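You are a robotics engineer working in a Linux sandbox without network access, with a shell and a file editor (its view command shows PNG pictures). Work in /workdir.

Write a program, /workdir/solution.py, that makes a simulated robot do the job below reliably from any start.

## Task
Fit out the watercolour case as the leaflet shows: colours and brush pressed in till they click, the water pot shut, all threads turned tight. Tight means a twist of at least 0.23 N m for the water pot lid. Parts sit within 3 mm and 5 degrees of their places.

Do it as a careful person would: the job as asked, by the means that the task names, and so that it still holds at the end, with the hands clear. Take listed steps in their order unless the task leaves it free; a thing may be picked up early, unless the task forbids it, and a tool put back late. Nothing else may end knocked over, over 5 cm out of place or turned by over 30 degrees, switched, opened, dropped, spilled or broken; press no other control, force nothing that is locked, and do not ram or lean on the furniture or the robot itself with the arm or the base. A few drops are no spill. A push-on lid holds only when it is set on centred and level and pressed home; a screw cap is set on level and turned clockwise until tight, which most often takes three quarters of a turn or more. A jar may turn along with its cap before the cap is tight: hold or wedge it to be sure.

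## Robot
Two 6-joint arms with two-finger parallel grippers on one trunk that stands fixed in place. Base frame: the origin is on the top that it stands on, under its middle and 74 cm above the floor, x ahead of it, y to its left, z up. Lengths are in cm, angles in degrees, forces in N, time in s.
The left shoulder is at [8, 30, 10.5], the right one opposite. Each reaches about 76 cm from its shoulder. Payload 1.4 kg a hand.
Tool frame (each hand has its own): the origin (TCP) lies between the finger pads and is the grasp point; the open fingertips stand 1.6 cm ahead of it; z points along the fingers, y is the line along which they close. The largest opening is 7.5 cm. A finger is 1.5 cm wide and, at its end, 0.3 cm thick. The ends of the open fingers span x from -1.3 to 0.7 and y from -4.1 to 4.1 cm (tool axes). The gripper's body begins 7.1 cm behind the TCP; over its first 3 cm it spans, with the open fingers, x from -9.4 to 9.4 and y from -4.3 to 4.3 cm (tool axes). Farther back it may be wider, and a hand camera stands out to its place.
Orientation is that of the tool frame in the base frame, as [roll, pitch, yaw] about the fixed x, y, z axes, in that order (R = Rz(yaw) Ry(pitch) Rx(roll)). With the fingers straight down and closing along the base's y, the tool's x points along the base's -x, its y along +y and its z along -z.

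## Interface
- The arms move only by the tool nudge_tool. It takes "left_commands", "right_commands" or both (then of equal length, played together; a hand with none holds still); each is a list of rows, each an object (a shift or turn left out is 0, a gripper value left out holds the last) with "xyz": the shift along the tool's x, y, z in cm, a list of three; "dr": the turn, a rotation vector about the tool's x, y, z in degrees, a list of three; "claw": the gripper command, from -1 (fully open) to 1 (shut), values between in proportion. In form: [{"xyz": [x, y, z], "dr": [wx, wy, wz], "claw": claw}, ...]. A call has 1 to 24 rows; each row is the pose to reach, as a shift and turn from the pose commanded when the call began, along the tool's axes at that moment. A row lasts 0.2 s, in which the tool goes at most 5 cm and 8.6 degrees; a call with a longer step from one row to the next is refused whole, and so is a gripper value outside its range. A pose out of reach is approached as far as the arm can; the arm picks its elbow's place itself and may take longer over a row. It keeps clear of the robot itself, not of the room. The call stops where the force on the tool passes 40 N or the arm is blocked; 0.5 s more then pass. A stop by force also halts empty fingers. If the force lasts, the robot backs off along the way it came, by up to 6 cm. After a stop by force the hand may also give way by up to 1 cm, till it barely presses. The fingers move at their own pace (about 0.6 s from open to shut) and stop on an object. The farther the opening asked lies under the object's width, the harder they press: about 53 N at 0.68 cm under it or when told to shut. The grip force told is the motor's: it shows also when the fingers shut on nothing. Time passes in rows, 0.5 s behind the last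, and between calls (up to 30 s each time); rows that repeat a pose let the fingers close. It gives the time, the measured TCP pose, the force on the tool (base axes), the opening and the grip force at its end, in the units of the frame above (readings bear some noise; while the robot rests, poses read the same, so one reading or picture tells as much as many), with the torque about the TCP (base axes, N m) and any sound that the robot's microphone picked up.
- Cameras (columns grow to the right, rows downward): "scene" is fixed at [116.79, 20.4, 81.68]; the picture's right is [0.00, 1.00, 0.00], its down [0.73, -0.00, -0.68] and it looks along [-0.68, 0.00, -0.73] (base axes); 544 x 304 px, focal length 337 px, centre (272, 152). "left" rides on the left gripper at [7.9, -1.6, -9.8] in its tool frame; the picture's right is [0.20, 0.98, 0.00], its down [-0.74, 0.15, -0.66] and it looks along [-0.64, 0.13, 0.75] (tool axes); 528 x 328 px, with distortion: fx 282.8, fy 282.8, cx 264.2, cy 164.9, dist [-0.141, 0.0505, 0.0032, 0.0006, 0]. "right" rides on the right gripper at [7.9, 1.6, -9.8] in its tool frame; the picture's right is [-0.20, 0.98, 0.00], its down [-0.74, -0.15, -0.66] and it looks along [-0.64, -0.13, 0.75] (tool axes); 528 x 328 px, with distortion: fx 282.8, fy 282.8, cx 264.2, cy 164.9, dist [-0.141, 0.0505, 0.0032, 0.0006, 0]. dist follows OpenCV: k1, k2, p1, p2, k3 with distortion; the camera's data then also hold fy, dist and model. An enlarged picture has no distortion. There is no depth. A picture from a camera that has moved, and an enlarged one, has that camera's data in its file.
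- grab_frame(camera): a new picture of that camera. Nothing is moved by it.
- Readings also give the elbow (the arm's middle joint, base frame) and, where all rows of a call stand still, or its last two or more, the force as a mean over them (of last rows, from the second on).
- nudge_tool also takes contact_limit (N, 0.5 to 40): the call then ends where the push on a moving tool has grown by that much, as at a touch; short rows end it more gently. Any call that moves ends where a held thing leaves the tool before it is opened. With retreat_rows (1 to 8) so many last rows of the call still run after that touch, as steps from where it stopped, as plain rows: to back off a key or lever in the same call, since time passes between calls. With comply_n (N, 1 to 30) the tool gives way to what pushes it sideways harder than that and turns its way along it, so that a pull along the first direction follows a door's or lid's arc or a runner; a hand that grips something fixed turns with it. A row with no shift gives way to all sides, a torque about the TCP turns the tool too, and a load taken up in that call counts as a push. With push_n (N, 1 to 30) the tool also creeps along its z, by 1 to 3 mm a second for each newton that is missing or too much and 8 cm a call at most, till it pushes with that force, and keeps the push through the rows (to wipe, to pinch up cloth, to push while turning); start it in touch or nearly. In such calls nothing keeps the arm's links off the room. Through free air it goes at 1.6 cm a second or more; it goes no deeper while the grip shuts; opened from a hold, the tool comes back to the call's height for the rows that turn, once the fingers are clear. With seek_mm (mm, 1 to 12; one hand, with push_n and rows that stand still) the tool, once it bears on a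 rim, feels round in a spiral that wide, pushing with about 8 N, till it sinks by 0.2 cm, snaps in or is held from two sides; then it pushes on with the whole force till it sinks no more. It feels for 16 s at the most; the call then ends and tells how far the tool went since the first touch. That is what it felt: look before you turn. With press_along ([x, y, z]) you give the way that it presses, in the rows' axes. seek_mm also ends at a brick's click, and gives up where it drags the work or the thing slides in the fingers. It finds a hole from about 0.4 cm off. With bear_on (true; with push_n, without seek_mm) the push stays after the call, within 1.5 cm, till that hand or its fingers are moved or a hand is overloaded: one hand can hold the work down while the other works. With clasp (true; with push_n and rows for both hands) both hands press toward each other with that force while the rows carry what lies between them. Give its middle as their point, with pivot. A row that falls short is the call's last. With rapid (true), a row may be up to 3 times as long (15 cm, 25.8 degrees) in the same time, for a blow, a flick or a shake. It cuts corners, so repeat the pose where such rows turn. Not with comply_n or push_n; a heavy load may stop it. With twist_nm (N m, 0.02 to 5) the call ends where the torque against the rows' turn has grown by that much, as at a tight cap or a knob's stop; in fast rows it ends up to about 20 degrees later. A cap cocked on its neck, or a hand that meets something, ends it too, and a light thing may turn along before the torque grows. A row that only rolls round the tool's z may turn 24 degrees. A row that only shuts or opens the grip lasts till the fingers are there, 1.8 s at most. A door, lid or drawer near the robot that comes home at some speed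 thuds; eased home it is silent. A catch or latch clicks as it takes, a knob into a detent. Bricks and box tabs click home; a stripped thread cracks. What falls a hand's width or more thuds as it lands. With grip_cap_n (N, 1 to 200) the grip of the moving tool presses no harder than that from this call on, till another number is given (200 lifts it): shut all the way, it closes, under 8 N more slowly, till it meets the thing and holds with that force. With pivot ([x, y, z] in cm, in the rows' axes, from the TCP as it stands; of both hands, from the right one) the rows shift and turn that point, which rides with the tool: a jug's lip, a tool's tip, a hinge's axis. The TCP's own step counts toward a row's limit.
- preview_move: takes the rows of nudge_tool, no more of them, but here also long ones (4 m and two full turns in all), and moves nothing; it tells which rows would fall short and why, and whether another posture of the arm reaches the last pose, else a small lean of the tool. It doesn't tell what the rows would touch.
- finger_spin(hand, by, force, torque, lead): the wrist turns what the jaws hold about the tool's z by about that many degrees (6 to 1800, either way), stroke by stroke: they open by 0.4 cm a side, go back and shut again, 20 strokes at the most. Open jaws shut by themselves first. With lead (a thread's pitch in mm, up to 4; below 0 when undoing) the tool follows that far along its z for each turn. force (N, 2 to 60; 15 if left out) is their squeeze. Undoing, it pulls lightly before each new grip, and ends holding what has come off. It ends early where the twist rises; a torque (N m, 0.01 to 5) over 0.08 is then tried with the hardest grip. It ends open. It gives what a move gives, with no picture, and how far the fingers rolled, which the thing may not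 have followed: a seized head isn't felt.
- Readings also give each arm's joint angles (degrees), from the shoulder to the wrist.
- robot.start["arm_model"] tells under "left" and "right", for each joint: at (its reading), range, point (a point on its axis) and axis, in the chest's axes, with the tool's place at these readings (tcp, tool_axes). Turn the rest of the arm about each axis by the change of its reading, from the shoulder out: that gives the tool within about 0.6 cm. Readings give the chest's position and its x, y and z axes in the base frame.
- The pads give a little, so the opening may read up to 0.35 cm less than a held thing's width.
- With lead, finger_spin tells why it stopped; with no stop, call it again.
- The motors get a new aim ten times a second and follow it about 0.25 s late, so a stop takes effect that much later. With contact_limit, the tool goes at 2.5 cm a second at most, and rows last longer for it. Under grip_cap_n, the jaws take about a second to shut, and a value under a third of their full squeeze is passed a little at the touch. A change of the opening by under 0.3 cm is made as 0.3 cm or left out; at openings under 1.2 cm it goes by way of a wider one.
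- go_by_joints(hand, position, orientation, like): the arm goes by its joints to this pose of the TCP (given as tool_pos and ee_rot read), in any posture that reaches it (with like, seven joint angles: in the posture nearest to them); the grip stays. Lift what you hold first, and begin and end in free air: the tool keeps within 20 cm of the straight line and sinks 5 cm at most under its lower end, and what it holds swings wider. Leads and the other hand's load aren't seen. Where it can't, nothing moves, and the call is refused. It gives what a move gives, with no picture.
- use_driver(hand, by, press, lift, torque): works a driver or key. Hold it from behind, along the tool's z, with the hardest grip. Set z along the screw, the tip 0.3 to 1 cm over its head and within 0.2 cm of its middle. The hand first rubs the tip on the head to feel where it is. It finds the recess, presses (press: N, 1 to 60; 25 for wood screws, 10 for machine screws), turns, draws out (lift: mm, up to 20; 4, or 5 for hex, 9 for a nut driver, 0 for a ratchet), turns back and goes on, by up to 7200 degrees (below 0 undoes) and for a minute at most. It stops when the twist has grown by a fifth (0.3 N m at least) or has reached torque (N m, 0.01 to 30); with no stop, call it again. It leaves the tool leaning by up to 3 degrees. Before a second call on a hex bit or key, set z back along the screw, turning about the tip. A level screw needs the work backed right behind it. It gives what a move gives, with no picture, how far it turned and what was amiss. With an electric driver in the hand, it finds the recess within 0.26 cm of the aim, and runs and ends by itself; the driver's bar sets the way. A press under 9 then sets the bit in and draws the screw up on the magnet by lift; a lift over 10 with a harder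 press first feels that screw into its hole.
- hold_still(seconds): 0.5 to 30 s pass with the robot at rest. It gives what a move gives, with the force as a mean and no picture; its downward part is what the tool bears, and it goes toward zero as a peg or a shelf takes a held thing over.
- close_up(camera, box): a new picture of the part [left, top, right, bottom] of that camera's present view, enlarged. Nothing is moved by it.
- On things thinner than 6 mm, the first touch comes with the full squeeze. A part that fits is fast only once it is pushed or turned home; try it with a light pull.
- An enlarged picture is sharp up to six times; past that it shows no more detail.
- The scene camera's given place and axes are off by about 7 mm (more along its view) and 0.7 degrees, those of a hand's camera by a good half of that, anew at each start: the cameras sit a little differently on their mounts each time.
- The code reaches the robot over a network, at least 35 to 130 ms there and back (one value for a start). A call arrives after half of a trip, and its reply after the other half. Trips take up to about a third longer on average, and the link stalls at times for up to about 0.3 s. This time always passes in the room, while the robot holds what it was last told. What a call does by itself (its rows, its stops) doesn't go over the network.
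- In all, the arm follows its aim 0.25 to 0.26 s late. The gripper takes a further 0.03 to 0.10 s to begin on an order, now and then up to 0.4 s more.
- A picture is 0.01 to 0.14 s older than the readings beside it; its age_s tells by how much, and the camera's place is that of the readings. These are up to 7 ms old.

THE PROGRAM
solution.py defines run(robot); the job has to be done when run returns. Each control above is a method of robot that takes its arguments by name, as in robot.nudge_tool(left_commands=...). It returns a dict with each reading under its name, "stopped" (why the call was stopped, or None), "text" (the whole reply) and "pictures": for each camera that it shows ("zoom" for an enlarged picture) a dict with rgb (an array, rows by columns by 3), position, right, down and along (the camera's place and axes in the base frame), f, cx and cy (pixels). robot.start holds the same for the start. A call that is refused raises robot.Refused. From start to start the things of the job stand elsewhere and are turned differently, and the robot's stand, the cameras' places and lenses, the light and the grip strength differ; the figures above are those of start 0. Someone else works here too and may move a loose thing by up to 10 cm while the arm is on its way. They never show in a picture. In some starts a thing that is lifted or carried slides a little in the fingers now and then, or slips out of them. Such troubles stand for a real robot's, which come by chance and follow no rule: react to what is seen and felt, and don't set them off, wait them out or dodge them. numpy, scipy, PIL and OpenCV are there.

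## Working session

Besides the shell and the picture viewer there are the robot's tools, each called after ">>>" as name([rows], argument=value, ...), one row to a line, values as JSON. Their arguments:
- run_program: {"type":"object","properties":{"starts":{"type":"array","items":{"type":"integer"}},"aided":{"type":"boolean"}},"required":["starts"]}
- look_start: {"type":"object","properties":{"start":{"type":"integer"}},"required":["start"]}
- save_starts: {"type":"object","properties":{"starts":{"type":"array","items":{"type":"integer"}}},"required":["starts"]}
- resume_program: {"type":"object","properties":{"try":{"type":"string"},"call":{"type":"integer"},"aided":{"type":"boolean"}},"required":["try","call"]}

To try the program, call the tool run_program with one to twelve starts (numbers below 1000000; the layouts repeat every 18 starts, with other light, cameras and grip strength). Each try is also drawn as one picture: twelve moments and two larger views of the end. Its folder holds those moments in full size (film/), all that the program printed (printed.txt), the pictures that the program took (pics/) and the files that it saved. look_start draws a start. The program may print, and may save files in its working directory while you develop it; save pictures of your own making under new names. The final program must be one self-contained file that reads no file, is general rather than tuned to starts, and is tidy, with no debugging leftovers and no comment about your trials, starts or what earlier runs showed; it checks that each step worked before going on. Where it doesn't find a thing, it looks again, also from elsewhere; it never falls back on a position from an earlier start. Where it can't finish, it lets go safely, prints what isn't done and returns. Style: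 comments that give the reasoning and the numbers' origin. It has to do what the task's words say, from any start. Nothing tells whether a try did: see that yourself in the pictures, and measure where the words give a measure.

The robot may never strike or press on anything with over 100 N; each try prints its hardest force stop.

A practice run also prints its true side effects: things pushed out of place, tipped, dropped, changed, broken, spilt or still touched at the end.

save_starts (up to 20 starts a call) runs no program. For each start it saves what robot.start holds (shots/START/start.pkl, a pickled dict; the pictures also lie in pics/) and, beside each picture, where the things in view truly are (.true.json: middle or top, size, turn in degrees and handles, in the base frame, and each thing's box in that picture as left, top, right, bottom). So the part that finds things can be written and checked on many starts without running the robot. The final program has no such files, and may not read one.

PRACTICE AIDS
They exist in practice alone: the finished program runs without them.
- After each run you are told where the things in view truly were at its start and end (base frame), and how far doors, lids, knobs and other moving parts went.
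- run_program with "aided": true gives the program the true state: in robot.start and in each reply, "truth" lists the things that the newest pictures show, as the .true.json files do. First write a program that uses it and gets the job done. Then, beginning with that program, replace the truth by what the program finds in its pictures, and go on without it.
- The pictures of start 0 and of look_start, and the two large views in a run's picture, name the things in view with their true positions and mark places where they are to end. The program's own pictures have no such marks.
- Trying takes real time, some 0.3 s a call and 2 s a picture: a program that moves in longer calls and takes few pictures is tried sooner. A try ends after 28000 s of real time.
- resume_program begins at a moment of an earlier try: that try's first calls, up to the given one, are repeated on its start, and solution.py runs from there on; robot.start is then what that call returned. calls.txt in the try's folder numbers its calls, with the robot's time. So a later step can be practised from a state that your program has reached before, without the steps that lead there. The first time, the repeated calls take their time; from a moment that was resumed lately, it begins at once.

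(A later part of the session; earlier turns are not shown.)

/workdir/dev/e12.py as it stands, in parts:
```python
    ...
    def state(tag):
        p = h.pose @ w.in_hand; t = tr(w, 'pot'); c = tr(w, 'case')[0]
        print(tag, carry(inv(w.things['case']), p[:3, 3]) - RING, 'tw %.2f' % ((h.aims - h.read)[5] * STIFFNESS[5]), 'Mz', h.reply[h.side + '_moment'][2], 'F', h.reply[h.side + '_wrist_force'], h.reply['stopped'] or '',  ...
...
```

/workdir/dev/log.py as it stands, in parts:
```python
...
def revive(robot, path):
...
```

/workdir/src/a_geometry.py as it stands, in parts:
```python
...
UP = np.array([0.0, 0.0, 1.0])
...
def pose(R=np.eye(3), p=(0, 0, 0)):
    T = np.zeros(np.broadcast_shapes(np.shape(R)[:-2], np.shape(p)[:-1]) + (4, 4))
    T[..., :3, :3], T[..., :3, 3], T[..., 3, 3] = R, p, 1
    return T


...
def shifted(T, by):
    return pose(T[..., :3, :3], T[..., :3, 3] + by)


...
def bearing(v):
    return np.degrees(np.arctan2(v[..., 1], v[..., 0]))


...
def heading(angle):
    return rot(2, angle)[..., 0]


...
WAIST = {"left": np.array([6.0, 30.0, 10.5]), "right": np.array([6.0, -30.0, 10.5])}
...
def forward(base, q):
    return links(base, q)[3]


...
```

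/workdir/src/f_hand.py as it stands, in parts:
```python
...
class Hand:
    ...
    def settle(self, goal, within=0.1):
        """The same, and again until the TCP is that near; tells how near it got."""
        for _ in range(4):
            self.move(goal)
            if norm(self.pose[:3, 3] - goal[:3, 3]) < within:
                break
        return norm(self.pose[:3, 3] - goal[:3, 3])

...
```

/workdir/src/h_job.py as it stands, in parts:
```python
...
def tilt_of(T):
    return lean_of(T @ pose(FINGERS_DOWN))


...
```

```bash
cd /workdir && cat src/g_world.py
```

```text
# ======================================================================================
# Knowing where things are
# ======================================================================================

TUCKED = np.array([0, -20, 108, 80, 0, 0])  # a posture with the hand 18 cm out from the waist and as high


class World:
    """The robot's hands, and the poses of the things by their names."""

    def __init__(self, robot):
        self.robot = Listener(robot)
        self.hands = {side: Hand(self.robot, side) for side in MIRROR}
        self.hand, self.other = self.hands.values()
        self.things, self.lost_at = {}, {}
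        self.round = ["lid", "pot"]  # till they make up the shut pot
        self.seated = set()  # what is in its place in the case
        self.held, self.in_hand = None, None  # the name of what the hand holds, and its pose in the tool frame
        self.view, self.seen = None, {}  # the hand's last picture, and the parts in it
        self.scene_error, self.table = np.eye(4), None

    # ---------------------------------------------------------------- moving about

    @contextlib.contextmanager
    def other_hand(self):
        """Work with the other hand for a while."""
        self.hand, self.other, held, self.held = self.other, self.hand, self.held, None
        try:
            yield self.hand
        finally:
            self.hand, self.other, self.held = self.other, self.hand, held

    def space(self, opening=None, without=(), loaded=True):
        obstacles = [s for name, T in self.things.items() if name not in without for s in solids_of(name, T)]
        load = None
        if self.held and loaded:
            load = balls_of(self.held)
            load[:, :3] = carry(self.in_hand, load[:, :3])
        return Space(self.hand, self.hand.opening if opening is None else opening, obstacles,
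                     None if "other arm" in without else self.other, load)

    def travel(self, q, margin=2.0):
        """Go to a posture by a clear way."""
        if leeway(q) < 0:
            raise Trouble("a place is out of the arm's reach")
        if self.hand.follow(self.space().route(self.hand.q, q, margin)):
            raise Trouble("the arm was stopped: " + self.hand.reply["stopped"])
        self.hand.learn()

    def tuck(self):
        """Fold the arm up, and turn it off the case if it is near."""
        hand = self.hand
        Q = TUCKED + np.outer(np.arange(-110, 111, 10), np.eye(6)[0])
        beside = self.things["case"][:3, 3] + [0, -10 * np.sign(WAIST[hand.side][1]), 0]
        away = norm((forward(hand.base, Q)[:, :3, 3] - beside)[:, :2], axis=1)
        cost = 0.1 * np.abs(Q[:, 0] - hand.q[0]) + 10 * np.maximum(4 - self.space().gap(Q), 0) - np.minimum(away, 32)
        self.travel(Q[cost.argmin()], 3.0)

    def lookouts(self, point, distances, margin):
        """Clear postures that have the point in the camera's view, and how slantwise (degrees)."""
        hand = self.hand
        a, t, d = grid(np.arange(-100, 101, 25), [-20, 0, 15, 30, 45], distances)
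        turn, tilt, roll, distance = np.c_[[a, t, 0 * a, d], grid([-15, 0, 15], [30, 45, 60], [-90, -60, 60, 90], distances)]
        T = tool(np.zeros(3), bearing(point - WAIST[hand.side]) + turn, tilt, roll)
        # This line of sight passes over the fingertips and lies in the picture's upper half.
        sight = np.array([-0.39, -0.1 * MIRROR[hand.side], 0.92])
        T[:, :3, 3] = point - (T[:, :3, :3] @ (CAMERA_IN_TOOL[hand.side] + distance[:, None] * sight)[..., None])[..., 0]
        Q, slant = inverse(hand.base, T), np.degrees(np.arccos(-(T[:, :3, :3] @ sight)[:, 2]))
        good = (leeway(Q) > 4) & (self.space().gap(Q) > margin)
        return Q[good], slant[good]

    def face(self, point, distances=(20, 26, 32), avoid=()):
        """Go to a handy posture, unlike those to avoid, that has a point in view; tells whether there is one."""
        for margin, reach in ((2.5, distances), (1.0, (*distances, 38, 46))):
            Q, slant = self.lookouts(point, reach, margin)
            if len(Q):
                eyes = carry(forward(self.hand.base, Q), CAMERA_IN_TOOL[self.hand.side])
                cost = np.abs(slant - 20) + 0.1 * norm(Q - self.hand.q, axis=1) + norm(eyes - point, axis=1)
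                for q in avoid:
                    cost += np.maximum(60 - norm(Q - q, axis=1), 0)
                self.travel(Q[cost.argmin()])
                return True
        return False

    # ---------------------------------------------------------------- looking

    def hidden_from(self, view):
        """A test whether a point is out of the view's sight, or in a place where no loose part
        can be: the leaflet and the case's wells carry pictures of the parts."""
        screen, board = (solids_of(name, self.things[name])[0] for name in ("leaflet", "case"))

        def hidden(point):
            sight = np.linspace(point, view.eye, int(min(norm(view.eye - point), 200)) + 2)
            return (distance(sight, screen).min() < -1 or distance(point * [1, 1, 0], board) < 0.3
                    or norm(point - WAIST[self.hand.side]) > 90)
        return hidden

    def sightings(self, views):
        """The loose parts that the views show, each at the pose that fits best."""
        found = []
        for view in views:
            hidden = self.hidden_from(view)
            found += [(COLOURS[paint.argmin()], T, paint.min()) for T, paint in find_blocks(view, hidden)]
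            found += find_round(view, hidden, self.round) + [("brush", *f) for f in find_brush(view, hidden)]
        return {name: T for name, T, _ in sorted(found, key=lambda f: -f[2]) if name not in self.seated and name != self.held}

    def note(self, seen):
        for name, T in seen.items():
            # What was taken to lie on that very spot is not there.
            for other in [n for n in LOOSE if n in self.things and norm(self.things[n][:3, 3] - T[:3, 3]) < 1.5]:
                del self.things[other]
            self.things[name] = T
            if name == "brush" and T[2, 3] > REST_HEIGHT / 2:
                self.things["rest"] = T @ level(0, 0, -T[2, 3])

    def look(self):
        """Take a picture with the hand, and note the parts in it."""
        self.view = self.hand.look()
        self.seen = self.sightings([self.view])
        self.note(self.seen)

    def search(self, name):
        """Look for a part: where it was last, with the fixed camera, then all round with the hand."""
        if name in self.things:
            self.lost_at[name] = self.things.pop(name)[:3, 3] * [1, 1, 0]
        near = self.lost_at.get(name, self.things["case"][:3, 3])
        if name in self.lost_at and self.face(near + UP, (28, 32)):
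            self.look()
        if name not in self.things:
            self.note({n: T for n, T in self.sightings(self.scene_tiles(self.scene_view())).items() if n not in self.things})
        # The parts lie within 50 cm of the case, in front of the leaflet.
        spots = around(self.things["case"], 48, 8)[:, :3, 3] + UP
        away = norm(spots - WAIST[self.hand.side], axis=1)
        spots = spots[(away > 12) & (away < 78) & (spots[:, 0] > 3) & (norm(spots - self.things["case"][:3, 3], axis=1) < 50)
                      & (carry(inv(self.things["leaflet"]), spots)[:, 1] < 6)
                      & [cv2.pointPolygonTest(self.table, plain(p[:2]), True) > -14 for p in spots]]
        while name not in self.things and len(spots):
            k = norm(spots - near, axis=1).argmin()
            spot, spots = spots[k], np.delete(spots, k, 0)
            if self.face(spot, (28, 34)):
                self.look()
                open_view = self.view.pixels(spots)[:, 1] < 0.55 * self.view.size[1]  # the fingers hide the lower part
                spots = spots[~(self.view.shows(spots, 45) & open_view & (norm(spots - self.view.eye, axis=1) < 42))]
        if name not in self.things:
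            raise Trouble(f"the {name} is nowhere to be seen")

    def move_case(self, T):
        for name in self.things.keys() & self.seated:
            self.things[name] = T @ inv(self.things["case"]) @ self.things[name]
        self.things["case"] = T

    def see_case(self, view):
        """Note the case's pose from a close view; tells whether that worked."""
        wells, sizes = well_colours(self.seated)
        case, score = find_case(view, self.things["case"], 1.2, 2.5, self.seated)
        anywhere, best = find_case(view, self.things["case"], 12, 30, self.seated)
        moved = best > max(score + 1, 3)
        case = anywhere if moved else self.things["case"]
        shown = view.shows(carry(case, wells), 8)
        if shown.sum() < 2:
            return False
        fit = fit_patches(view, case, wells[shown], sizes[shown], (0.5, 0.5, 0.12, 0.3, 0.3, 2), 9 if moved else 7)
        if fit.agree.sum() < 30:
            return False
        self.move_case(fit.T)
        return True

    def look_at_case(self):
        """Find the case from above, and with the fixed camera if it is no longer there."""
        tried = []
        for _ in range(3):
            self.move_case(upright(self.things["case"]))
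            if self.face(carry(self.things["case"], WELLS["pink"]), (24, 30), tried) and self.see_case(self.hand.look()):
                return
            tried.append(self.hand.q)
            case, score = find_case(self.scene_view(), self.things["case"], 20, 45, self.seated)
            if score > 2.4:
                self.move_case(case)
        raise Trouble("the case is not found")

    def scene_view(self, box=None):
        """The fixed camera's picture, or an enlarged part of it, with the arms marked."""
        view = View(self.robot.close_up(camera="scene", box=[int(v) for v in box])["pictures"]["zoom"] if box is not None
                    else self.robot.grab_frame(camera="scene")["pictures"]["scene"])
        view.T = self.scene_error @ view.T
        for hand in self.hands.values():
            view.block(*arm_balls(hand.base, hand.q, hand_balls(hand.side, hand.opening)))
        return view

    def scene_tiles(self, scene):
        """Enlarged pictures, at 8 pixels per cm, of what the arm can reach; they overlap."""
        size = scene.size * min(scene.scale(self.things["case"][:3, 3]) / 8, 0.6)
        counts = np.ceil((scene.size - 0.2 * size) / (0.8 * size)).astype(int)
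        tiles = []
        for corner in itertools.product(*(np.linspace(0, s, n) for s, n in zip(scene.size - size, counts))):
            spots = scene.on_plane(corner + size * np.array(grid([0.2, 0.5, 0.8], [0.2, 0.5, 0.8])).T, 0)
            if ((norm(spots - WAIST[self.hand.side], axis=1) < 75) & (spots[:, 0] > 8)).any():
                tiles.append(self.scene_view([*corner, *(corner + size)]))
        return tiles

    # ---------------------------------------------------------------- the start

    def calibrate(self):
        """Look at the case from postures that differ as much as they can, and fit the arm's errors
        such that all pictures agree on a case that lies on the table. Gives the pictures, and the
        case's first and last pose in this arm's map."""
        hand, last = self.hand, self.things["case"]
        for distances, steepest in (((20, 24, 28), 48), ((22, 28, 36, 44), 62)):
            Q, slant = self.lookouts(carry(last, np.mean(list(WELLS.values()), axis=0)), distances, 3.5)
            Q, weight = Q[slant < steepest], np.array([2, 2, 2, 1, 1, 0.5])
            if len(Q) >= 20:
                break
        if len(Q) < 7:
            raise Trouble("no room to look at the case")
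        chosen = [Q[norm(Q - np.median(Q, axis=0), axis=1).argmin()]]
        while len(chosen) < min(len(Q), 12):
            chosen.append(Q[norm((Q[:, None] - np.array(chosen)) * weight, axis=2).min(1).argmax()])
        sights, views, spare, chosen, split = [], [], chosen[7:], chosen[:7], 0
        while len(sights) < 7 + 2 * (split > 0) and chosen + spare and (sights or len(chosen) > 4):
            pool = chosen or spare
            self.travel(pool.pop(norm(np.array(pool) - hand.q, axis=1).argmin() if sights else 0), 3.0)
            view = hand.look()
            case, score = find_case(view, last, 14, 30, self.seated)
            fit = fit_patches(view, case, *well_colours(self.seated), (1.5, 1.5, 1.5, 5, 5, 5), 9)
            if score > 3.5 and fit.share > 0.5:
                sights.append((hand.read, hand.sense, inv(view.T) @ fit.T))
                views.append(view)
                # Someone may move the case meanwhile: try that between any two of the pictures.
                _, split, hand.errors, first, last = min(
                    (hand.fit(sights, split) for split in range(len(sights))), key=lambda f: f[0])
        if len(sights) < 5:
            raise Trouble("the hand's camera does not find the case")
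        for view, (read, sense, _) in zip(views, sights):
            view.T = hand.camera(hand.errors, read, sense)
        return views, first, last

    def survey(self):
        """Find the things with the fixed camera, then with the arm that is nearer to the case."""
        self.scene_error = np.eye(4)
        scene = self.scene_view()
        # The camera's mount is off; the foot plates show by what angle.
        right, down = np.degrees(find_foot_plates(scene) / scene.f)
        self.scene_error = scene.T @ twist([0, 0, 0, down, -right, 0]) @ inv(scene.T)
        scene.T = self.scene_error @ scene.T
        case = find_case(scene, level(35, 0), 50, 180)[0]
        self.hand, self.other = sorted(self.hands.values(), key=lambda h: norm(case[:3, 3] - WAIST[h.side]))
        # The leaflet stands about 24 cm behind the case; only if it isn't there, search the whole table.
        leaflet, match = find_leaflet([scene], around(case @ level(5, 24), 16, 2, 30, 6))
        if match < 0.4:
            leaflet = find_leaflet([scene], around(level(35, 0), 54, 3, 180, 12))[0]
        self.things = {"case": case, "leaflet": leaflet}
        self.note(self.sightings(self.scene_tiles(scene)))
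        with self.other_hand():
            self.tuck()
        views, first, self.things["case"] = self.calibrate()
        # The hand's map is turned a little about its waist, and shifted: bring the fixed camera's to it.
        waist, found = pose(p=WAIST[self.hand.side]), first[:3, 3]
        if norm(found - case[:3, 3]) < 2.5:
            turn = waist @ level(0, 0, 0, bearing(found - waist[:3, 3]) - bearing(case[:3, 3] - waist[:3, 3])) @ inv(waist)
            turn = shifted(turn, found - carry(turn, case[:3, 3]))
            self.things.update({name: turn @ T for name, T in self.things.items() if name != "case"})
            self.scene_error, scene.T = turn @ self.scene_error, turn @ scene.T
        # The arms have moved, so the fixed camera now sees other parts of the leaflet.
        self.things["leaflet"] = find_leaflet([scene, self.scene_view()], around(self.things["leaflet"], 10, 2, 18, 6))[0]
        for view in views:
            self.note(self.sightings([view]))
        self.outline_table()
        for name in COLOURS + ["brush"] + self.round:
            if name not in self.things:
                with contextlib.suppress(Trouble):
                    self.search(name)
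        self.outline_table()

    def outline_table(self):
        """The table's edges are not known, but between the things that stand on it there is table."""
        corners = np.array(grid([-0.5, 0.5], [-0.5, 0.5], [0])).T
        self.table = cv2.convexHull(np.concatenate(
            [[T[:3, 3] for T in self.things.values()], carry(self.things["case"], corners * BOARD)]
            + [at + corners * [*FOOT_PLATE, 0] for at in WAIST.values()])[:, :2].astype(np.float32))
```

```bash
cd /workdir && cat src/h_job.py
```

```text
# ======================================================================================
# Taking things and setting them down
# ======================================================================================

def grasp(azimuth, tilt, height):
    """Tool poses in a thing's frame: the pads on its middle, the fingertips this high over its foot."""
    T = tool(np.zeros(3), azimuth, tilt)
    lowest = (carry(T, FINGER[:, :3])[..., 2] - FINGER[:, 3]).min(-1)
    T[..., :3, 3] = -carry(T, [0, 0, 0.95])
    T[..., 2, 3] = height - lowest
    return T


def grasps_of(name):
    """The ways to grip a thing: tool poses in its frame, and its width between the fingers."""
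    tilts = np.arange(-25, 56, 5)
    if name in COLOURS:
        # A block goes 0.5 cm into its well, and the fingertips have to stay clear of the board.
        azimuth, tilt = grid([0, 90, 180, 270], tilts)
        return grasp(azimuth, tilt, 0.9), np.where(azimuth % 180, BLOCK[0], BLOCK[1])
    if name == "brush":
        azimuth, tilt = grid([0, 180], tilts)
        return grasp(azimuth, tilt, 0.12), 0 * tilt + 2 * BRUSH_RADIUS
    azimuth, tilt = grid(np.arange(0, 360, 15), tilts)
    if name == "pot":
        return grasp(azimuth, tilt, 2.0), 0 * tilt + 2 * POT_RADIUS
    return grasp(azimuth, tilt, HEIGHTS[name] - LID_HEIGHT + 0.3), 0 * tilt + 2 * LID_RADIUS


def touches(point, azimuth, tilt, roll):
    """Tool poses in which the shut fingertips rest on a point."""
    T = tool(np.zeros(3), azimuth, tilt, roll)
    tips = carry(T, [[x, y, 1.45] for x in (-0.35, 0.55) for y in (-0.25, 0.25)])
    T[..., :3, 3] = point - np.concatenate([tips[..., :2].mean(-2), tips[..., 2:].min(-2)], -1)
    return T


def tilt_of(T):
    return lean_of(T @ pose(FINGERS_DOWN))


class Handler(World):
    OPEN, RELEASE = 1.6, 0.7  # how much wider than a thing the fingers are to take it, and to let go
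    RISE = 4.0  # the height over a grasp from which the camera sees the thing out of the fingers' shade

    def __init__(self, robot):
        super().__init__(robot)
        self.width, self.refused = 0.0, []  # what the fingers read on the thing; tool poses that didn't work

    def costs(self, poses, opening, without):
        """How awkward it is to bring the tool down to these poses; infinite where it can't be done."""
        Q = inverse(self.hand.base, np.array([poses, shifted(poses, self.RISE * UP)]))
        room = np.minimum(leeway(Q), np.nan_to_num(Q[..., 2]) - 22).min(0)  # a straight elbow is unsteady
        fine, coarse = np.full((2, len(poses)), -1.0)
        space = self.space(opening, without, loaded=False)
        fine[room > 2], coarse[room > 2] = np.minimum(*(space.gaps(q[room > 2]) for q in Q))
        cost = (np.maximum(1 - room / 20, 0) ** 2 * 3 + np.maximum(1 - coarse / 3, 0) ** 2 * 4
                + np.maximum(1 - fine / 0.7, 0) * 2 + (tilt_of(poses) / 35) ** 2)
        refused = np.zeros(len(poses), bool)
        for T in self.refused:
            refused |= (norm(poses[:, :3, 3] - T[:3, 3], axis=1) < 1) & (norm(poses[:, :3, :3] - T[:3, :3], axis=(1, 2)) < 0.3)
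        return np.where((fine > 0.1) & (coarse > 0.5) & ~refused, cost, np.inf)

    def plan(self, name, goals, steepest=90):
        """The best grasp with which a thing can be taken and also set down at one of the goals."""
        G, widths = grasps_of(name)
        cost = np.full(len(G), np.inf)
        for width in set(widths):
            ways = np.flatnonzero((widths == width) & (tilt_of(G) <= steepest))
            pick = self.costs(self.things[name] @ G[ways], width + self.OPEN, [name])
            ways, pick = ways[np.argsort(pick)[:16]], np.sort(pick)[:16]
            if pick[0] < np.inf:
                place = self.costs((goals @ G[ways, None]).reshape(-1, 4, 4), width + self.RELEASE, [name])
                cost[ways] = pick + 1.5 * place.reshape(len(ways), -1).min(1)
        return (G[cost.argmin()], widths[cost.argmin()]) if cost.min() < np.inf else None

    def best_goal(self, goals, steepest=90):
        """The goal that the thing in the hand is set down at most easily, if any."""
        poses = goals @ inv(self.in_hand)
        cost = self.costs(poses, self.hand.opening + self.RELEASE, [self.held]) + np.where(tilt_of(poses) > steepest + 4, np.inf, 0)
        cost += 0.02 * norm(poses[:, :3, 3] - self.hand.pose[:3, 3], axis=1)
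        return cost.argmin() if cost.min() < np.inf else None

    def free_spots(self, name, radius=4.5):
        """Poses on the bare table, with that much room, where the hand can reach straight down."""
        waist = WAIST[self.hand.side] * [1, 1, 0]
        out, angle = grid(np.arange(22, 41, 3), np.arange(-110, 111, 6))
        spots = waist + out[:, None] * heading(angle)
        spots = spots[[cv2.pointPolygonTest(self.table, plain(p[:2]), True) > 2.5 for p in spots]]
        reach = 9.5 if name == "brush" else 0
        obstacles = self.space(without=[name]).obstacles + [MAST] + sum(COLUMNS.values(), [])
        room = np.min([distance(spots + 0.5 * UP, o) for o in obstacles], axis=0) - reach
        ease = np.minimum(room, radius + 2) - 0.1 * np.abs(norm(spots - waist, axis=1) - 31)
        chosen = []
        for k in np.argsort(-ease):
            if room[k] > min(radius, room.max() - 1) and all(norm(spots[k] - p) > 5 for p in chosen):
                chosen.append(spots[k])
        return np.array([level(x, y, 0, yaw) for x, y, _ in chosen[:8] for yaw in range(0, 360, 30)])

    def hover(self, T):
        """Go to the place above a pose; tells whether the robot will let the tool down from there."""
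        self.travel(inverse(self.hand.base, shifted(T, self.RISE * UP)))
        if self.hand.reaches(np.array([shifted(T, self.RISE * UP), T])):
            return True
        self.refused.append(T)
        return False

    def refind(self, name):
        """Find a thing precisely, in a new picture; tells whether it is where it was thought to be."""
        before = self.things[name]
        self.look()
        if name not in self.seen:
            view, spread = self.view, (1, 1, 0.1, 0.3, 0.3, 6)
            fit = (fit_block(view, before, spread, 10) if name in COLOURS else fit_brush(view, before, spread, 10)
                   if name == "brush" else fit_round(view, before, name, spread, 10))
            self.things[name] = before
            if fit.share < 0.6 or name in COLOURS and COLOURS[paint_of(view, fit.T).argmin()] != name:
                self.search(name)
                return False
            self.things[name] = level(*fit.T[:2, 3], before[2, 3], yaw_of(fit.T))
        # Of the poses that look alike, keep the one that the grasp was planned for.
        after = self.things[name]
        turn = yaw_of(after) - yaw_of(before)
        turn = wrap(turn, 180) if name in COLOURS else wrap(turn) if name == "brush" else 0
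        self.things[name] = level(*after[:3, 3], yaw_of(before) + turn)
        return norm(after[:3, 3] - before[:3, 3]) < 1.2 and abs(turn) < 8

    def approach(self, name, G):
        """Find a thing precisely and hover over the tool pose G of its frame; tells whether all is as planned."""
        top = carry(self.things[name], UP * HEIGHTS[name])
        sight = carry(self.things[name] @ G, CAMERA_IN_TOOL[self.hand.side]) + self.RISE * UP - top
        if sight[2] > 0.5 * norm(sight):
            return self.hover(self.things[name] @ G) and self.refind(name)
        # From a hand that leans far the camera only grazes the table, so look from higher up first.
        return self.face(top) and self.refind(name) and self.hover(self.things[name] @ G)

    def pick(self, name, G, width):
        hand = self.hand
        hand.grip = 1 - (width + self.OPEN) / 3.75
        if not self.approach(name, G):
            return
        T = self.things[name] @ G
        if self.costs(T[None], width + self.OPEN, [name])[0] == np.inf:
            return
        if hand.settle(shifted(T, min(HEIGHTS[name], 3.0) * UP), 0.2) > 0.6 or hand.settle(T, 0.18) > 0.6:
            self.refused.append(T)
            raise Trouble(f"the fingers don't get round the {name}")
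        hand.set_opening(0)
        if not -0.45 < hand.opening - width < 0.25:
            hand.set_opening(width + self.OPEN)
            raise Trouble(f"the grip missed the {name}")
        # The closing fingers have squared it and drawn it to their middle.
        off = untwist(inv(G) @ inv(self.things.pop(name)) @ hand.pose)
        self.held, self.in_hand, self.width = name, inv(G @ twist(off * [1, 0, 1, 0, 1, 0])), hand.opening
        self.rise()

    def rise(self, by=RISE):
        self.hand.move(shifted(self.hand.pose, by * UP))

    def let_go(self):
        name, hand = self.held, self.hand
        self.things[name], self.held = hand.pose @ self.in_hand, None
        hand.set_opening(hand.opening + 0.15 + self.RELEASE)
        self.rise()

    def still_held(self):
        """Whether the fingers still read the thing's width; if not, note where it was lost."""
        if self.held and self.hand.opening < self.width - 0.6:
            self.lost_at[self.held], self.held = self.hand.pose[:3, 3] * [1, 1, 0], None
        return self.held is not None

    def see_load(self, view):
        """Things slide in the fingers at times."""
        name = self.held
        if not self.still_held():
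            raise Trouble(f"the {name} has slipped out")
        if name != "brush":
            in_hand, strength = find_in_hand(view, self.hand.pose, name, self.in_hand)
            if strength > 0.35:
                self.in_hand = in_hand

    def set_down(self, spots):
        """Set the thing in the hand on the table, at one of these poses."""
        name, hand = self.held, self.hand
        for _ in range(4):
            k = self.best_goal(spots)
            if k is not None and self.hover(spots[k] @ inv(self.in_hand)):
                self.look()
                self.see_load(self.view)
                if self.best_goal(spots[k:k + 1]) is not None:
                    hand.settle(shifted(spots[k] @ inv(self.in_hand), 0.8 * UP), 0.3)
                    hand.follow(hand.line(shifted(spots[k] @ inv(self.in_hand), -0.15 * UP)), 0.15)
                    self.let_go()
                    self.things[name] = upright(self.things[name])
                    return
        raise Trouble(f"no place to set the {name} down")

    def drag(self, name):
        """Draw a thing that can't be gripped to a better place, with the fingertips on its top."""
        hand, at = self.hand, self.things[name][:3, 3]
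        top, out = UP * HEIGHTS[name], bearing(at - WAIST[hand.side])
        turn, tilt, roll = grid(np.arange(-180, 180, 15), np.arange(0, 76, 5), np.arange(-90, 91, 30))
        T = touches(at + top, out + turn, tilt, roll)
        cost = self.costs(T, 0, [name])
        # Its way has to be bare, and to end nearer to where the arm works best, 35 cm out.
        length, angle = grid([4, 8, 12, 16], out + np.arange(0, 360, 15))
        shifts = length[:, None] * heading(angle)
        obstacles = self.space(without=[name]).obstacles + [MAST] + sum(COLUMNS.values(), [])
        ways = at + 0.5 * UP + shifts[:, None] * np.linspace(0.25, 1, 8)[:, None]
        room = np.min([distance(ways, o) for o in obstacles], axis=0)
        gain = np.abs(norm((at + shifts - WAIST[hand.side])[:, :2], axis=1) - 35) - 2 * np.minimum(room[:, -1], 4)
        fair = (room.min(1) > 2.4) & [cv2.pointPolygonTest(self.table, plain((at + s)[:2]), True) > 0 for s in shifts]
        for shift in shifts[fair][np.argsort(gain[fair])]:
            total = cost.copy()
            for part in (0.5, 1):
                total[total < np.inf] += self.costs(shifted(T[total < np.inf], part * shift), 0, [name])
            if total.min() < np.inf:
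                break
        else:
            raise Trouble(f"the {name} is out of reach")
        hand.grip = 1
        if self.approach(name, inv(self.things[name]) @ T[total.argmin()]):
            start = shifted(T[total.argmin()], self.things[name][:3, 3] - at)
            hand.settle(shifted(start, 0.8 * UP), 0.2)
            hand.follow(hand.line(shifted(start, -0.8 * UP)), 0.15)  # the arm gives way by 1 cm to 4 N
            hand.follow(inverse(hand.base, between(shifted(start, -0.8 * UP), shifted(start, shift - 0.8 * UP), np.linspace(0.05, 1, 20))), 0.2)
            self.things[name] = shifted(self.things[name], (hand.pose[:3, 3] - start[:3, 3]) * [1, 1, 0])
            self.rise()

    def fetch(self, name, goals, steepest=90):
        """Get a thing into the hand such that it can be set at one of the poses that goals() gives,
        by way of the table if need be; gives that goal's number."""
        for _ in range(10):
            if self.held:
                k = self.best_goal(goals(), steepest) if self.held == name else None
                if k is not None:
                    return k
                self.set_down(self.free_spots(self.held))
            if name not in self.things:
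                self.search(name)
            plan = self.plan(name, goals(), steepest) or self.plan(name, self.free_spots(name))
            if plan:
                self.pick(name, *plan)
            else:
                self.drag(name)
        raise Trouble(f"the {name} can't be taken")
```

```bash
cd /workdir && cat src/i_job.py; cat dev/log.py dev/e13.py; cat dev/ed.py; cat mk py
```

```text
# ======================================================================================
# The job
# ======================================================================================

CLOCKWISE = np.arange(0, -360, -10)  # azimuths of the tool as it turns the lid
LID_GRASP = grasp(0.0, 0.0, 0.3)


def longest_turn(possible):
    """The longest unbroken run of these azimuths."""
    lengths = np.cumprod([np.roll(possible, -k) for k in range(len(possible))], axis=0).sum(0)
    return CLOCKWISE[lengths.argmax()] + CLOCKWISE[:lengths.max()]


class Job(Handler):
    def __init__(self, robot):
        super().__init__(robot)
        self.other_ready, self.twist = False, 0.0

    # ---------------------------------------------------------------- into the case

    def clicked(self):
        return any("snap" in sound or "click" in sound for sound in self.robot.heard)

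    def press(self, forces):
        """Press down ever harder, till the click."""
        for force in forces:
            if self.clicked() or self.hand.bear([-force * UP] * 2):
                break
        self.hand.relax()

    def lay_in(self, name, seats, depth):
        """Fetch a part and lower it into one of its seats (poses in the case's frame), which begin
        that much higher. It ends with the part there, still held."""
        hand, (G, widths) = self.hand, grasps_of(name)
        # A hand that leans little sees and presses best.
        possible = self.costs((self.things["case"] @ seats[:2, None] @ G).reshape(-1, 4, 4), widths.min() + self.RELEASE, [name]) < np.inf
        if not possible.any():
            raise Trouble(f"the place of the {name} is out of reach")
        steepest = max(np.resize(tilt_of(G), len(possible))[possible].min() + 11, 31)
        seat = seats[self.fetch(name, lambda: self.things["case"] @ seats, steepest)]

        def target(rise):
            return shifted(self.things["case"] @ seat @ inv(self.in_hand), rise * UP)

        for _ in range(4):
            aimed = target(0)
            if not self.hover(aimed):
                raise Trouble(f"the hand can't bring the {name} to its place")
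            self.look()
            self.see_load(self.view)
            if not self.see_case(self.view):
                self.look_at_case()
                aimed = target(0)
                self.hover(aimed)
            if norm(target(0)[:3, 3] - aimed[:3, 3]) < 1:
                break
        if self.costs(target(0)[None], hand.opening + self.RELEASE, [name])[0] == np.inf:
            raise Trouble(f"the hand has no room at the place of the {name}")
        hand.settle(target(depth + 1.6), 0.2)
        for _ in range(3):
            hand.settle(target(depth + 0.4), 0.07)
            view = hand.look()
            self.see_load(view)
            self.see_case(view)
            if norm((target(0) - hand.pose)[:2, 3]) < 0.1:
                break
        self.robot.heard.clear()
        hand.follow(hand.line(target(0)), 0.2)
        # A light push to each side in turn lets it slide off the lead-in; a firmer one, off the rim.
        for push, count in ((1.5, 4), (3.0, 8)):
            if not self.clicked():
                sides = push * heading(yaw_of(self.things["case"]) + np.repeat([0, 180, 90, 270, 45, 225, 135, 315][:count], 2))
                hand.bear(np.r_[sides, [[0, 0, 0]]] - 3 * UP)
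            if self.clicked() or hand.pose[2, 3] - target(0)[2, 3] < 0.55 * depth:
                return seat
        raise Trouble(f"the {name} doesn't go into its place")

    def press_on_top(self, name, point):
        """Press a part that lies in its place with the shut fingertips."""
        hand = self.hand
        T = touches(point, *grid(np.arange(0, 360, 15), np.arange(0, 41, 5), [0]))
        cost = self.costs(T, 0, [name])
        hand.grip = 1
        if cost.min() == np.inf or not self.hover(T[cost.argmin()]):
            raise Trouble(f"the fingertips don't reach the {name}")
        hand.settle(shifted(T[cost.argmin()], 0.6 * UP), 0.15)
        hand.follow(hand.line(shifted(T[cost.argmin()], -0.2 * UP)), 0.15)
        self.press((5, 14, 19, 24, 30))
        self.rise()

    def click_in(self, name):
        """Press a colour into its well, or the brush into its clips."""
        if name == "brush":
            seat = self.lay_in(name, level(*BRUSH_SEAT)[None], CLIP_TOP - BRUSH_SEAT[2])
        else:
            seat = self.lay_in(name, level(*WELLS[name], np.array([0, 180])), BOARD[2] - WELLS[name][2])
        self.press((8, 13, 18, 23))
        self.let_go()
        self.things[name] = self.things["case"] @ seat
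        if not self.clicked():
            self.press_on_top(name, carry(self.things[name], UP * HEIGHTS[name]))
        if not self.clicked():
            raise Trouble(f"the {name} doesn't click")
        self.seated.add(name)

    def seat_pot(self):
        name = "shut pot"
        seat = self.lay_in(name, level(*RING, np.arange(0, 360, 30)), RING_TOP - RING[2])
        self.hand.bear([-5 * UP] * 2)
        self.hand.relax()
        self.let_go()
        self.things[name] = self.things["case"] @ seat
        self.seated.add(name)

    # ---------------------------------------------------------------- the lid

    def ready_other_hand(self):
        """Calibrate the other arm too. Both arms see the case, which ties their maps together."""
        self.tuck()
        with self.other_hand() as hand:
            hand.frame = np.eye(4)
            try:
                case = self.calibrate()[2]
            finally:
                self.tuck()
        self.look_at_case()
        frame = upright(self.things["case"]) @ inv(case)
        span = norm(carry(frame, WAIST[hand.side]) - WAIST[self.hand.side])
        if abs(span - norm(WAIST["left"] - WAIST["right"])) > 1.5 or abs(yaw_of(frame)) > 14:
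            raise Trouble("the arms disagree on where the case is")
        hand.frame, self.other_ready = frame, True

    def turns_at(self, foot, without, height=LID_SHUT):
        """The azimuths through which the upright hand can turn a lid over this point."""
        poses = level(*(foot + height * UP), CLOCKWISE) @ LID_GRASP
        return self.costs(poses, 2 * LID_RADIUS + self.OPEN, without) < np.inf

    def regrip_lid(self, azimuths, height):
        """Open the fingers, turn back to the first of these azimuths, and shut them on the lid again."""
        hand = self.hand
        poses = level(*(hand.pose @ self.in_hand)[:2, 3], height, azimuths) @ LID_GRASP
        hand.set_opening(2 * LID_RADIUS + self.OPEN)
        hand.follow(inverse(hand.base, poses[::-1]))
        hand.settle(poses[0], 0.12)
        hand.set_opening(0)
        if abs(hand.opening - self.width) > 0.3:
            raise Trouble("the grip missed the lid")

    def screw_lid(self):
        """Set the lid on the pot and run it down its thread. It ends with the shut pot in the hand."""
        hand = self.hand
        if "pot" not in self.things:
            self.search("pot")

        def turns(foot):
            return longest_turn(self.turns_at(foot, ["pot", "lid"]))

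        if len(turns(self.things["pot"][:3, 3])) < 14:
            spots = self.free_spots("pot").reshape(-1, 12, 4, 4)
            room = np.array([len(turns(spot[0, :3, 3])) for spot in spots])
            spots = spots[room >= min(room.max(), 16)].reshape(-1, 4, 4)
            self.fetch("pot", lambda: spots)
            self.set_down(spots)

        def lid_at(height, azimuth):
            return level(*self.things["pot"][:2, 3], height, azimuth)

        self.fetch("lid", lambda: lid_at(LID_SET, CLOCKWISE[::3]), 1)
        self.in_hand = self.in_hand @ level(0, 0, 0, yaw_of(inv(self.in_hand) @ pose(FINGERS_DOWN)))
        for _ in range(3):
            azimuths = turns(self.things["pot"][:3, 3])[1:-1]
            if len(azimuths) < 7:
                raise Trouble("no room to turn the lid")
            self.travel(inverse(hand.base, lid_at(11.5, azimuths[0]) @ inv(self.in_hand)))  # lower down, the lid hides the pot
            if self.refind("pot"):
                break
        else:
            raise Trouble("the pot doesn't stay in its place")
        self.see_load(self.view)
        hand.settle(lid_at(LID_SET + 1.8, azimuths[0]) @ inv(self.in_hand), 0.2)
        self.see_load(hand.look())
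        hand.settle(lid_at(LID_SET + 0.6, azimuths[0]) @ inv(self.in_hand), 0.08)
        hand.follow(hand.line(lid_at(LID_SET - 0.1, azimuths[0]) @ inv(self.in_hand)), 0.15)
        # The thread takes a turn and a half. Pressed down with 16 N, the pot stands still for that
        # and then slips round on the table, at about 0.12 N m.
        turned = 0
        while turned < 640:
            if turned:
                self.regrip_lid(azimuths, max(LID_SET - PITCH * turned / 360, LID_SHUT))
                self.in_hand = inv(LID_GRASP)
            hand.bear([-6 * UP])
            way = level(*(hand.pose @ self.in_hand)[:3, 3], azimuths[1:]) @ inv(self.in_hand)
            if hand.follow(inverse(hand.base, way), press=16):
                raise Trouble("turning the lid was stopped: " + hand.reply["stopped"])
            hand.relax()
            turned += azimuths[0] - azimuths[-1]
        # If the thread has taken, the pot comes along.
        del self.things["pot"]
        self.rise(8)
        self.look()
        if "pot" in self.seen:
            raise Trouble("the lid's thread has not taken")
        self.held, self.round, self.in_hand = "shut pot", ["shut pot"], self.in_hand @ level(0, 0, -LID_SHUT)

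    def meeting(self):
        """A place in the air where the other hand can hold the pot from the side: the pot's foot,
        that hand's pose in the pot's frame, and the azimuths through which this one can turn."""
        x, y, z, turn, tilt = grid(np.arange(20, 47, 4), np.arange(-28, 29, 4), [11, 14], [-20, 0, 20], [90, 98])
        feet = np.c_[x, y, z]
        azimuth = bearing(feet - WAIST[self.other.side]) + turn
        # Its fingertips reach 1.9 cm past the pot's axis, and keep 1.3 cm below the lid.
        holds = tool(feet + 1.3 * UP, azimuth, tilt) @ pose(p=(0, 0, 0.3))
        with self.other_hand():
            cost = self.costs(holds, 7.5, ["other arm"]) + self.costs(holds @ pose(p=(0, 0, -self.STANDOFF)), 7.5, [])
        cost += (0.3 * z + 0.03 * norm(feet - self.hand.pose[:3, 3], axis=1) - (tilt / 35) ** 2 * 2
                 + 0.3 * np.maximum(norm(feet - WAIST[self.hand.side], axis=1) - 34, 0)
                 + [np.inf * (cv2.pointPolygonTest(self.table, plain(p[:2]), True) < 2) if cv2.pointPolygonTest(self.table, plain(p[:2]), True) < 2 else 0 for p in feet])
        for k in np.argsort(cost)[:40]:
            # Within 100 degrees of its azimuth, the two hands stay clear of each other.
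            azimuths = longest_turn(self.turns_at(feet[k], ["other arm"]) & (np.abs(wrap(CLOCKWISE - azimuth[k])) < 100))
            if cost[k] < np.inf and len(azimuths) >= 8:
                return feet[k], shifted(holds[k], -feet[k]), azimuths[1:]
        raise Trouble("no room for both hands at the pot")

    STANDOFF = 10.0

    def tighten(self):
        """The table can't hold the pot against the twist that is asked, so the other hand does."""
        hand, name = self.hand, "shut pot"
        if not self.held:
            self.fetch(name, lambda: self.free_spots(name), 1)
            self.in_hand = self.in_hand @ level(0, 0, 0, yaw_of(inv(self.in_hand) @ pose(FINGERS_DOWN)))
        foot, hold, azimuths = self.meeting()
        back = pose(p=(0, 0, -self.STANDOFF))
        with self.other_hand() as other:
            other.grip = -1
            self.travel(inverse(other.base, shifted(hold, foot) @ back))
        try:
            self.travel(inverse(hand.base, level(*foot, azimuths[0]) @ inv(self.in_hand)))
            self.see_load(hand.look())
            hand.settle(level(*foot, azimuths[0]) @ inv(self.in_hand), 0.2)
            hold = shifted(hold, (hand.pose @ self.in_hand)[:3, 3])
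            other.settle(hold @ pose(p=(0, 0, -4)), 0.3)
            other.settle(hold, 0.25)
            other.set_opening(0)
            DEBUG(self, 'gripped')
            if not -0.45 < other.opening - 2 * POT_RADIUS < 0.25:
                raise Trouble("the other hand missed the pot")
            for stroke in range(8):
                if stroke:
                    self.regrip_lid(azimuths, foot[2] + LID_SHUT)
                hand.take(other.reply if not stroke else hand.reply)
                pot = hand.pose @ self.in_hand
                # The twist grows by about 0.07 N m in each of these steps.
                for angle in np.arange(5, azimuths[0] - azimuths[-1] + 1, 5):
                    if hand.follow(inverse(hand.base, pot @ level(0, 0, 0, -angle) @ inv(self.in_hand))):
                        raise Trouble("tightening was stopped: " + hand.reply["stopped"])
                    self.twist = hand.reply[hand.side + "_moment"][2]
                    DEBUG(self, angle)
                    if self.twist >= TIGHT:
                        break
                hand.relax()
                if self.twist >= TIGHT:
                    break
            else:
                raise Trouble("the lid doesn't get tight")
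        finally:
            with self.other_hand():
                other.take(hand.reply)
                other.set_opening(7.5)
                other.move(shifted(hold, foot) @ back if norm(hold[:3, 3]) < 5 else hold @ back)
                self.tuck()
        self.set_down(self.free_spots(name))


TIGHT = 0.42


def DEBUG(*a): pass


import pickle, time
np.set_printoptions(precision=2, suppress=True, linewidth=170)
LOG = []
def save(): pickle.dump(LOG, open('log.pkl', 'wb'))
def pack(v): return dict(rgb=v.rgb.astype(np.uint8),right=v.T[:3,0],down=v.T[:3,1],along=v.T[:3,2],position=v.eye,f=v.f[0],fy=v.f[1],cx=v.centre[0]+.5,cy=v.centre[1]+.5,dist=v.dist)
_look = Hand.look
def _logged(self):
    v = _look(self); LOG.append(('pic', pack(v), self.pose, self.opening, TAG[0], dict(W[0].things) if W else None, W and W[0].in_hand, W and set(W[0].seated), W and W[0].held, self.reply['t'])); return v
TAG = ['']; W = []
Hand.look = _logged
def keep(w, name='state.pkl'):
    d = {k: v for k, v in vars(w).items() if k not in ('robot', 'hands', 'hand', 'other', 'view')}
    d['side'] = w.hand.side; d['HANDS'] = {s: {k: getattr(h, k) for k in ('errors', 'lag', 'mount', 'frame', 'grip', 'sense')} for s, h in w.hands.items()}
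    pickle.dump(d, open(name, 'wb'))
def revive(robot, path):
    r = robot.hold_still(seconds=0.5)
    robot.start = {**r, 'pictures': {s: robot.grab_frame(camera=s)['pictures'][s] for s in MIRROR}}
    w = Job(robot); d = pickle.load(open(path, 'rb')); side = d.pop('side')
    w.hand, w.other = sorted(w.hands.values(), key=lambda h: h.side != side)
    for s, v in d.pop('HANDS').items(): vars(w.hands[s]).update(v)
    vars(w).update(d); W.append(w)
    return w

def tr(w, key):
    t = w.robot.grab_frame(camera=w.hand.side).get('truth', [])
    return [(x['centre'], x['yaw'], x['tilt']) for x in t if key in x['name']]
def DEBUG(w, tag):
    h = w.hand; t = tr(w, 'pot')
    if tag == 'gripped': h.look(); w.other.look(); w.scene_view()
    print(tag, w.other.opening, 'tw %.2f' % ((h.aims - h.read)[5] * STIFFNESS[5]), 'Mz', h.reply[h.side + '_moment'][2], h.reply[w.other.side + '_moment'][2], 'F', h.reply[h.side + '_wrist_force'], w.robot.heard, len(t) > 1 and (t[0][1], (t[0][1] - t[1][1]) % 360, t[1][2]))
    if any('crack' in s for s in w.robot.heard): raise Trouble('cracked')
TIGHT = 1.5
def run(robot):
    w = Job(robot); W.append(w)
    try:
        w.survey(); print('t', w.hand.reply['t'], sorted(w.things)); TAG[0] = 'other'
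        w.ready_other_hand(); print('t', w.hand.reply['t'], untwist(w.other.frame), w.other.errors); TAG[0] = 'lid'
        w.screw_lid(); print('t', w.hand.reply['t'], tr(w, 'pot')); keep(w, 'screwed.pkl'); TAG[0] = 'tight'
        w.tighten()
    finally: keep(w); save()
def sub(f,a,b,c=1):
    f='/workdir/src/'+f+'.py' if '/' not in f else f
    s=open(f).read(); assert a in s,(f,a); assert c!=1 or s.count(a)==1,(f,a,s.count(a)); open(f,'w').write(s.replace(a,b))
def cut(f,a,b,new):
    """replace from a up to (not including) b; b None = end"""
    f='/workdir/src/'+f+'.py' if '/' not in f else f
    s=open(f).read(); i=s.index(a); j=len(s) if b is None else s.index(b,i+1); open(f,'w').write(s[:i]+new+s[j:])
#!/bin/sh
cd /workdir; cat src/*.py "$@" > solution.py; python3 -m pyflakes solution.py 2>/dev/null; python3 -m py_compile solution.py
#!/bin/bash
rm -f /workdir/tmp/a.png
PYTHONPATH=/workdir:$PYTHONPATH exec python3 "$@"
```

```bash
cd /workdir && ls runs/025*; cat runs/025*/printed.txt | tail -30; tail -22 runs/025*/calls.txt | cut -c1-260
```

```text
calls.txt
film
film.png
log.pkl
pics
printed.txt
solution.py
state.pkl
t 47.7 ['black', 'blue', 'brown', 'brush', 'case', 'green', 'leaflet', 'lid', 'orange', 'pink', 'pot', 'purple', 'red', 'rest', 'teal', 'yellow']
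t 100.2 [0.12 0.24 0.   0.   0.   0.8 ] [ 0.    0.45  0.33  1.18  1.71 -0.34  0.11  0.17  0.29  0.23 -0.13 -0.02 -0.02 -0.06 -0.17 -0.09  0.24  0.07  0.05 -0.04 -0.01 -0.15 -0.15 -0.09 -0.69]
Traceback (most recent call last):
  File "solution.py", line 1954, in run
    w.screw_lid(); print('t', w.hand.reply['t'], tr(w, 'pot')); keep(w, 'screwed.pkl'); TAG[0] = 'tight'
    ~~~~~~~~~~~^^
  File "solution.py", line 1803, in screw_lid
    self.fetch("lid", lambda: lid_at(LID_SET, CLOCKWISE[::3]), 1)
    ~~~~~~~~~~^^^^^^^^^^^^^^^^^^^^^^^^^^^^^^^^^^^^^^^^^^^^^^^^^^^
  File "solution.py", line 1629, in fetch
    self.pick(name, *plan)
    ~~~~~~~~~^^^^^^^^^^^^^
  File "solution.py", line 1533, in pick
    raise Trouble(f"the fingers don't get round the {name}")
<run_path>.Trouble: the fingers don't get round the lid
76 109.7 s nudge_tool
77 110.7 s nudge_tool
78 111.5 s go_by_joints
79 112.5 s nudge_tool
80 114.1 s nudge_tool
81 115.5 s nudge_tool
82 119.3 s nudge_tool
83 119.4 s preview_move
84 119.5 s grab_frame
85 121.0 s nudge_tool
86 122.0 s nudge_tool
87 123.2 s nudge_tool
88 124.2 s nudge_tool
89 125.7 s nudge_tool
90 128.7 s nudge_tool
91 128.9 s grab_frame
92 133.2 s nudge_tool
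93 133.3 s preview_move
94 134.5 s nudge_tool
95 135.5 s nudge_tool
96 136.5 s nudge_tool
97 137.6 s nudge_tool
```

View /workdir/runs/025_start21/film.png

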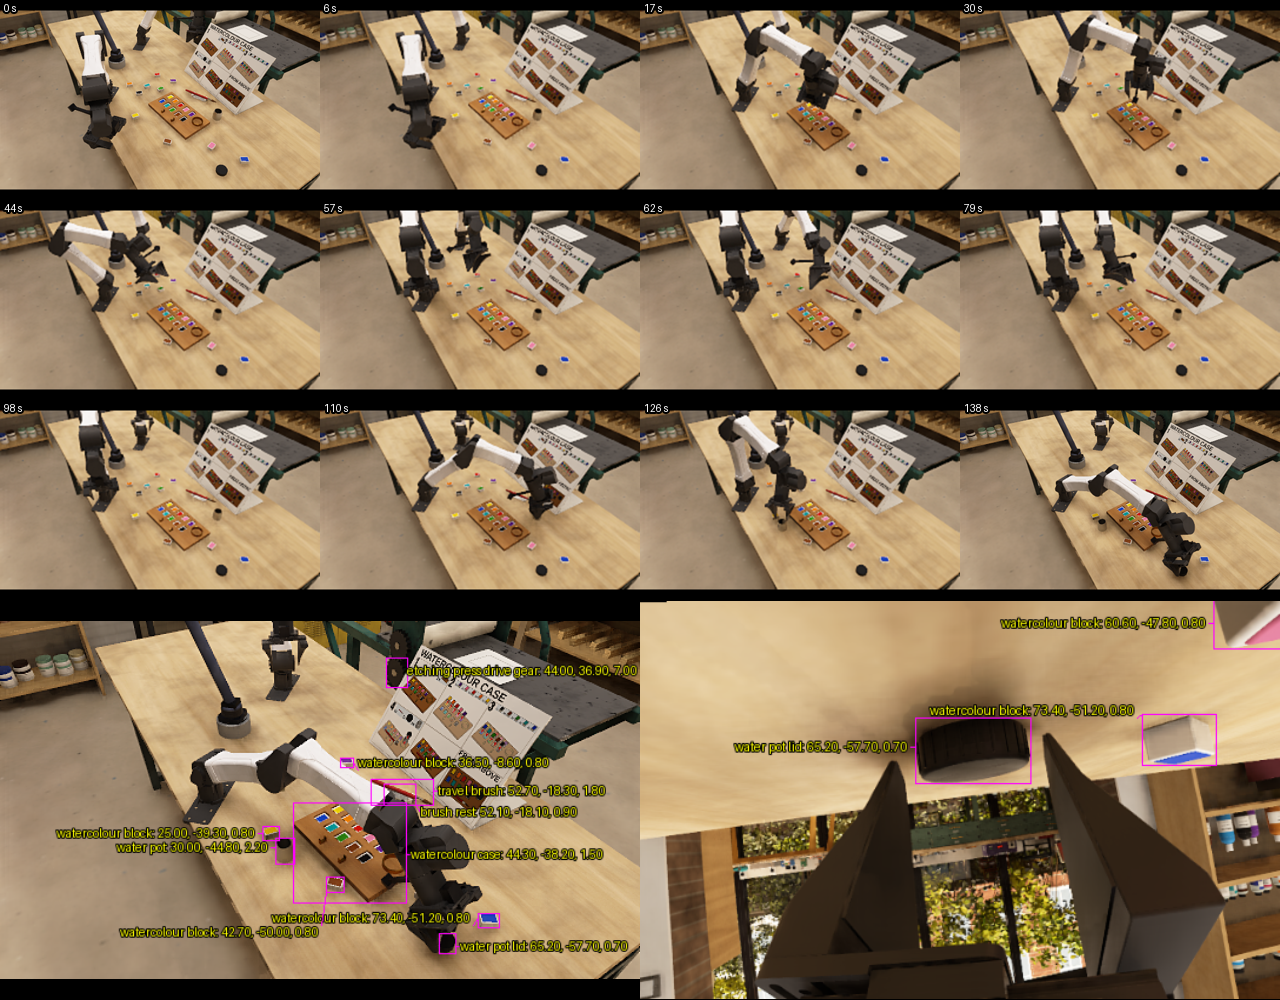

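```bash
cd /workdir && cat > dev/e14.py <<'E'
_f = Hand.follow
def follow(self, way, *a, **k):
    r = _f(self, way, *a, **k)
    goal = np.atleast_2d(way)[-1]
    print('goal', goal, 'q-goal', self.q - goal, 'aim-read', (self.aims - self.read) if self.aim is not None else None, 'tcp miss', self.pose[:3, 3] - forward(self.base, goal)[:3, 3], 'F', self.reply[self.side + '_wrist_force'], [l for l in self.reply['text'].splitlines() if 'short' in l or 'reach' in l])
    return r
Hand.follow = follow
def run(robot):
    w = revive(robot, '/workdir/runs/025_start21/state.pkl')
    print(w.refused, w.hand.lag)
    T = w.refused[-1]; h = w.hand
    print(tilt_of(T))
    h.settle(shifted(T, 1.4 * UP), 0.2)
    print('--')
    for back in (1, 2, 3, 5):
        out = heading(bearing(T[:3, 3] - WAIST[h.side]))
        h.settle(shifted(T, 3 * UP - back * out), 0.2)
        print('--', back)
E
./mk dev/log.py dev/e14.py
```

```text
(no output)
```

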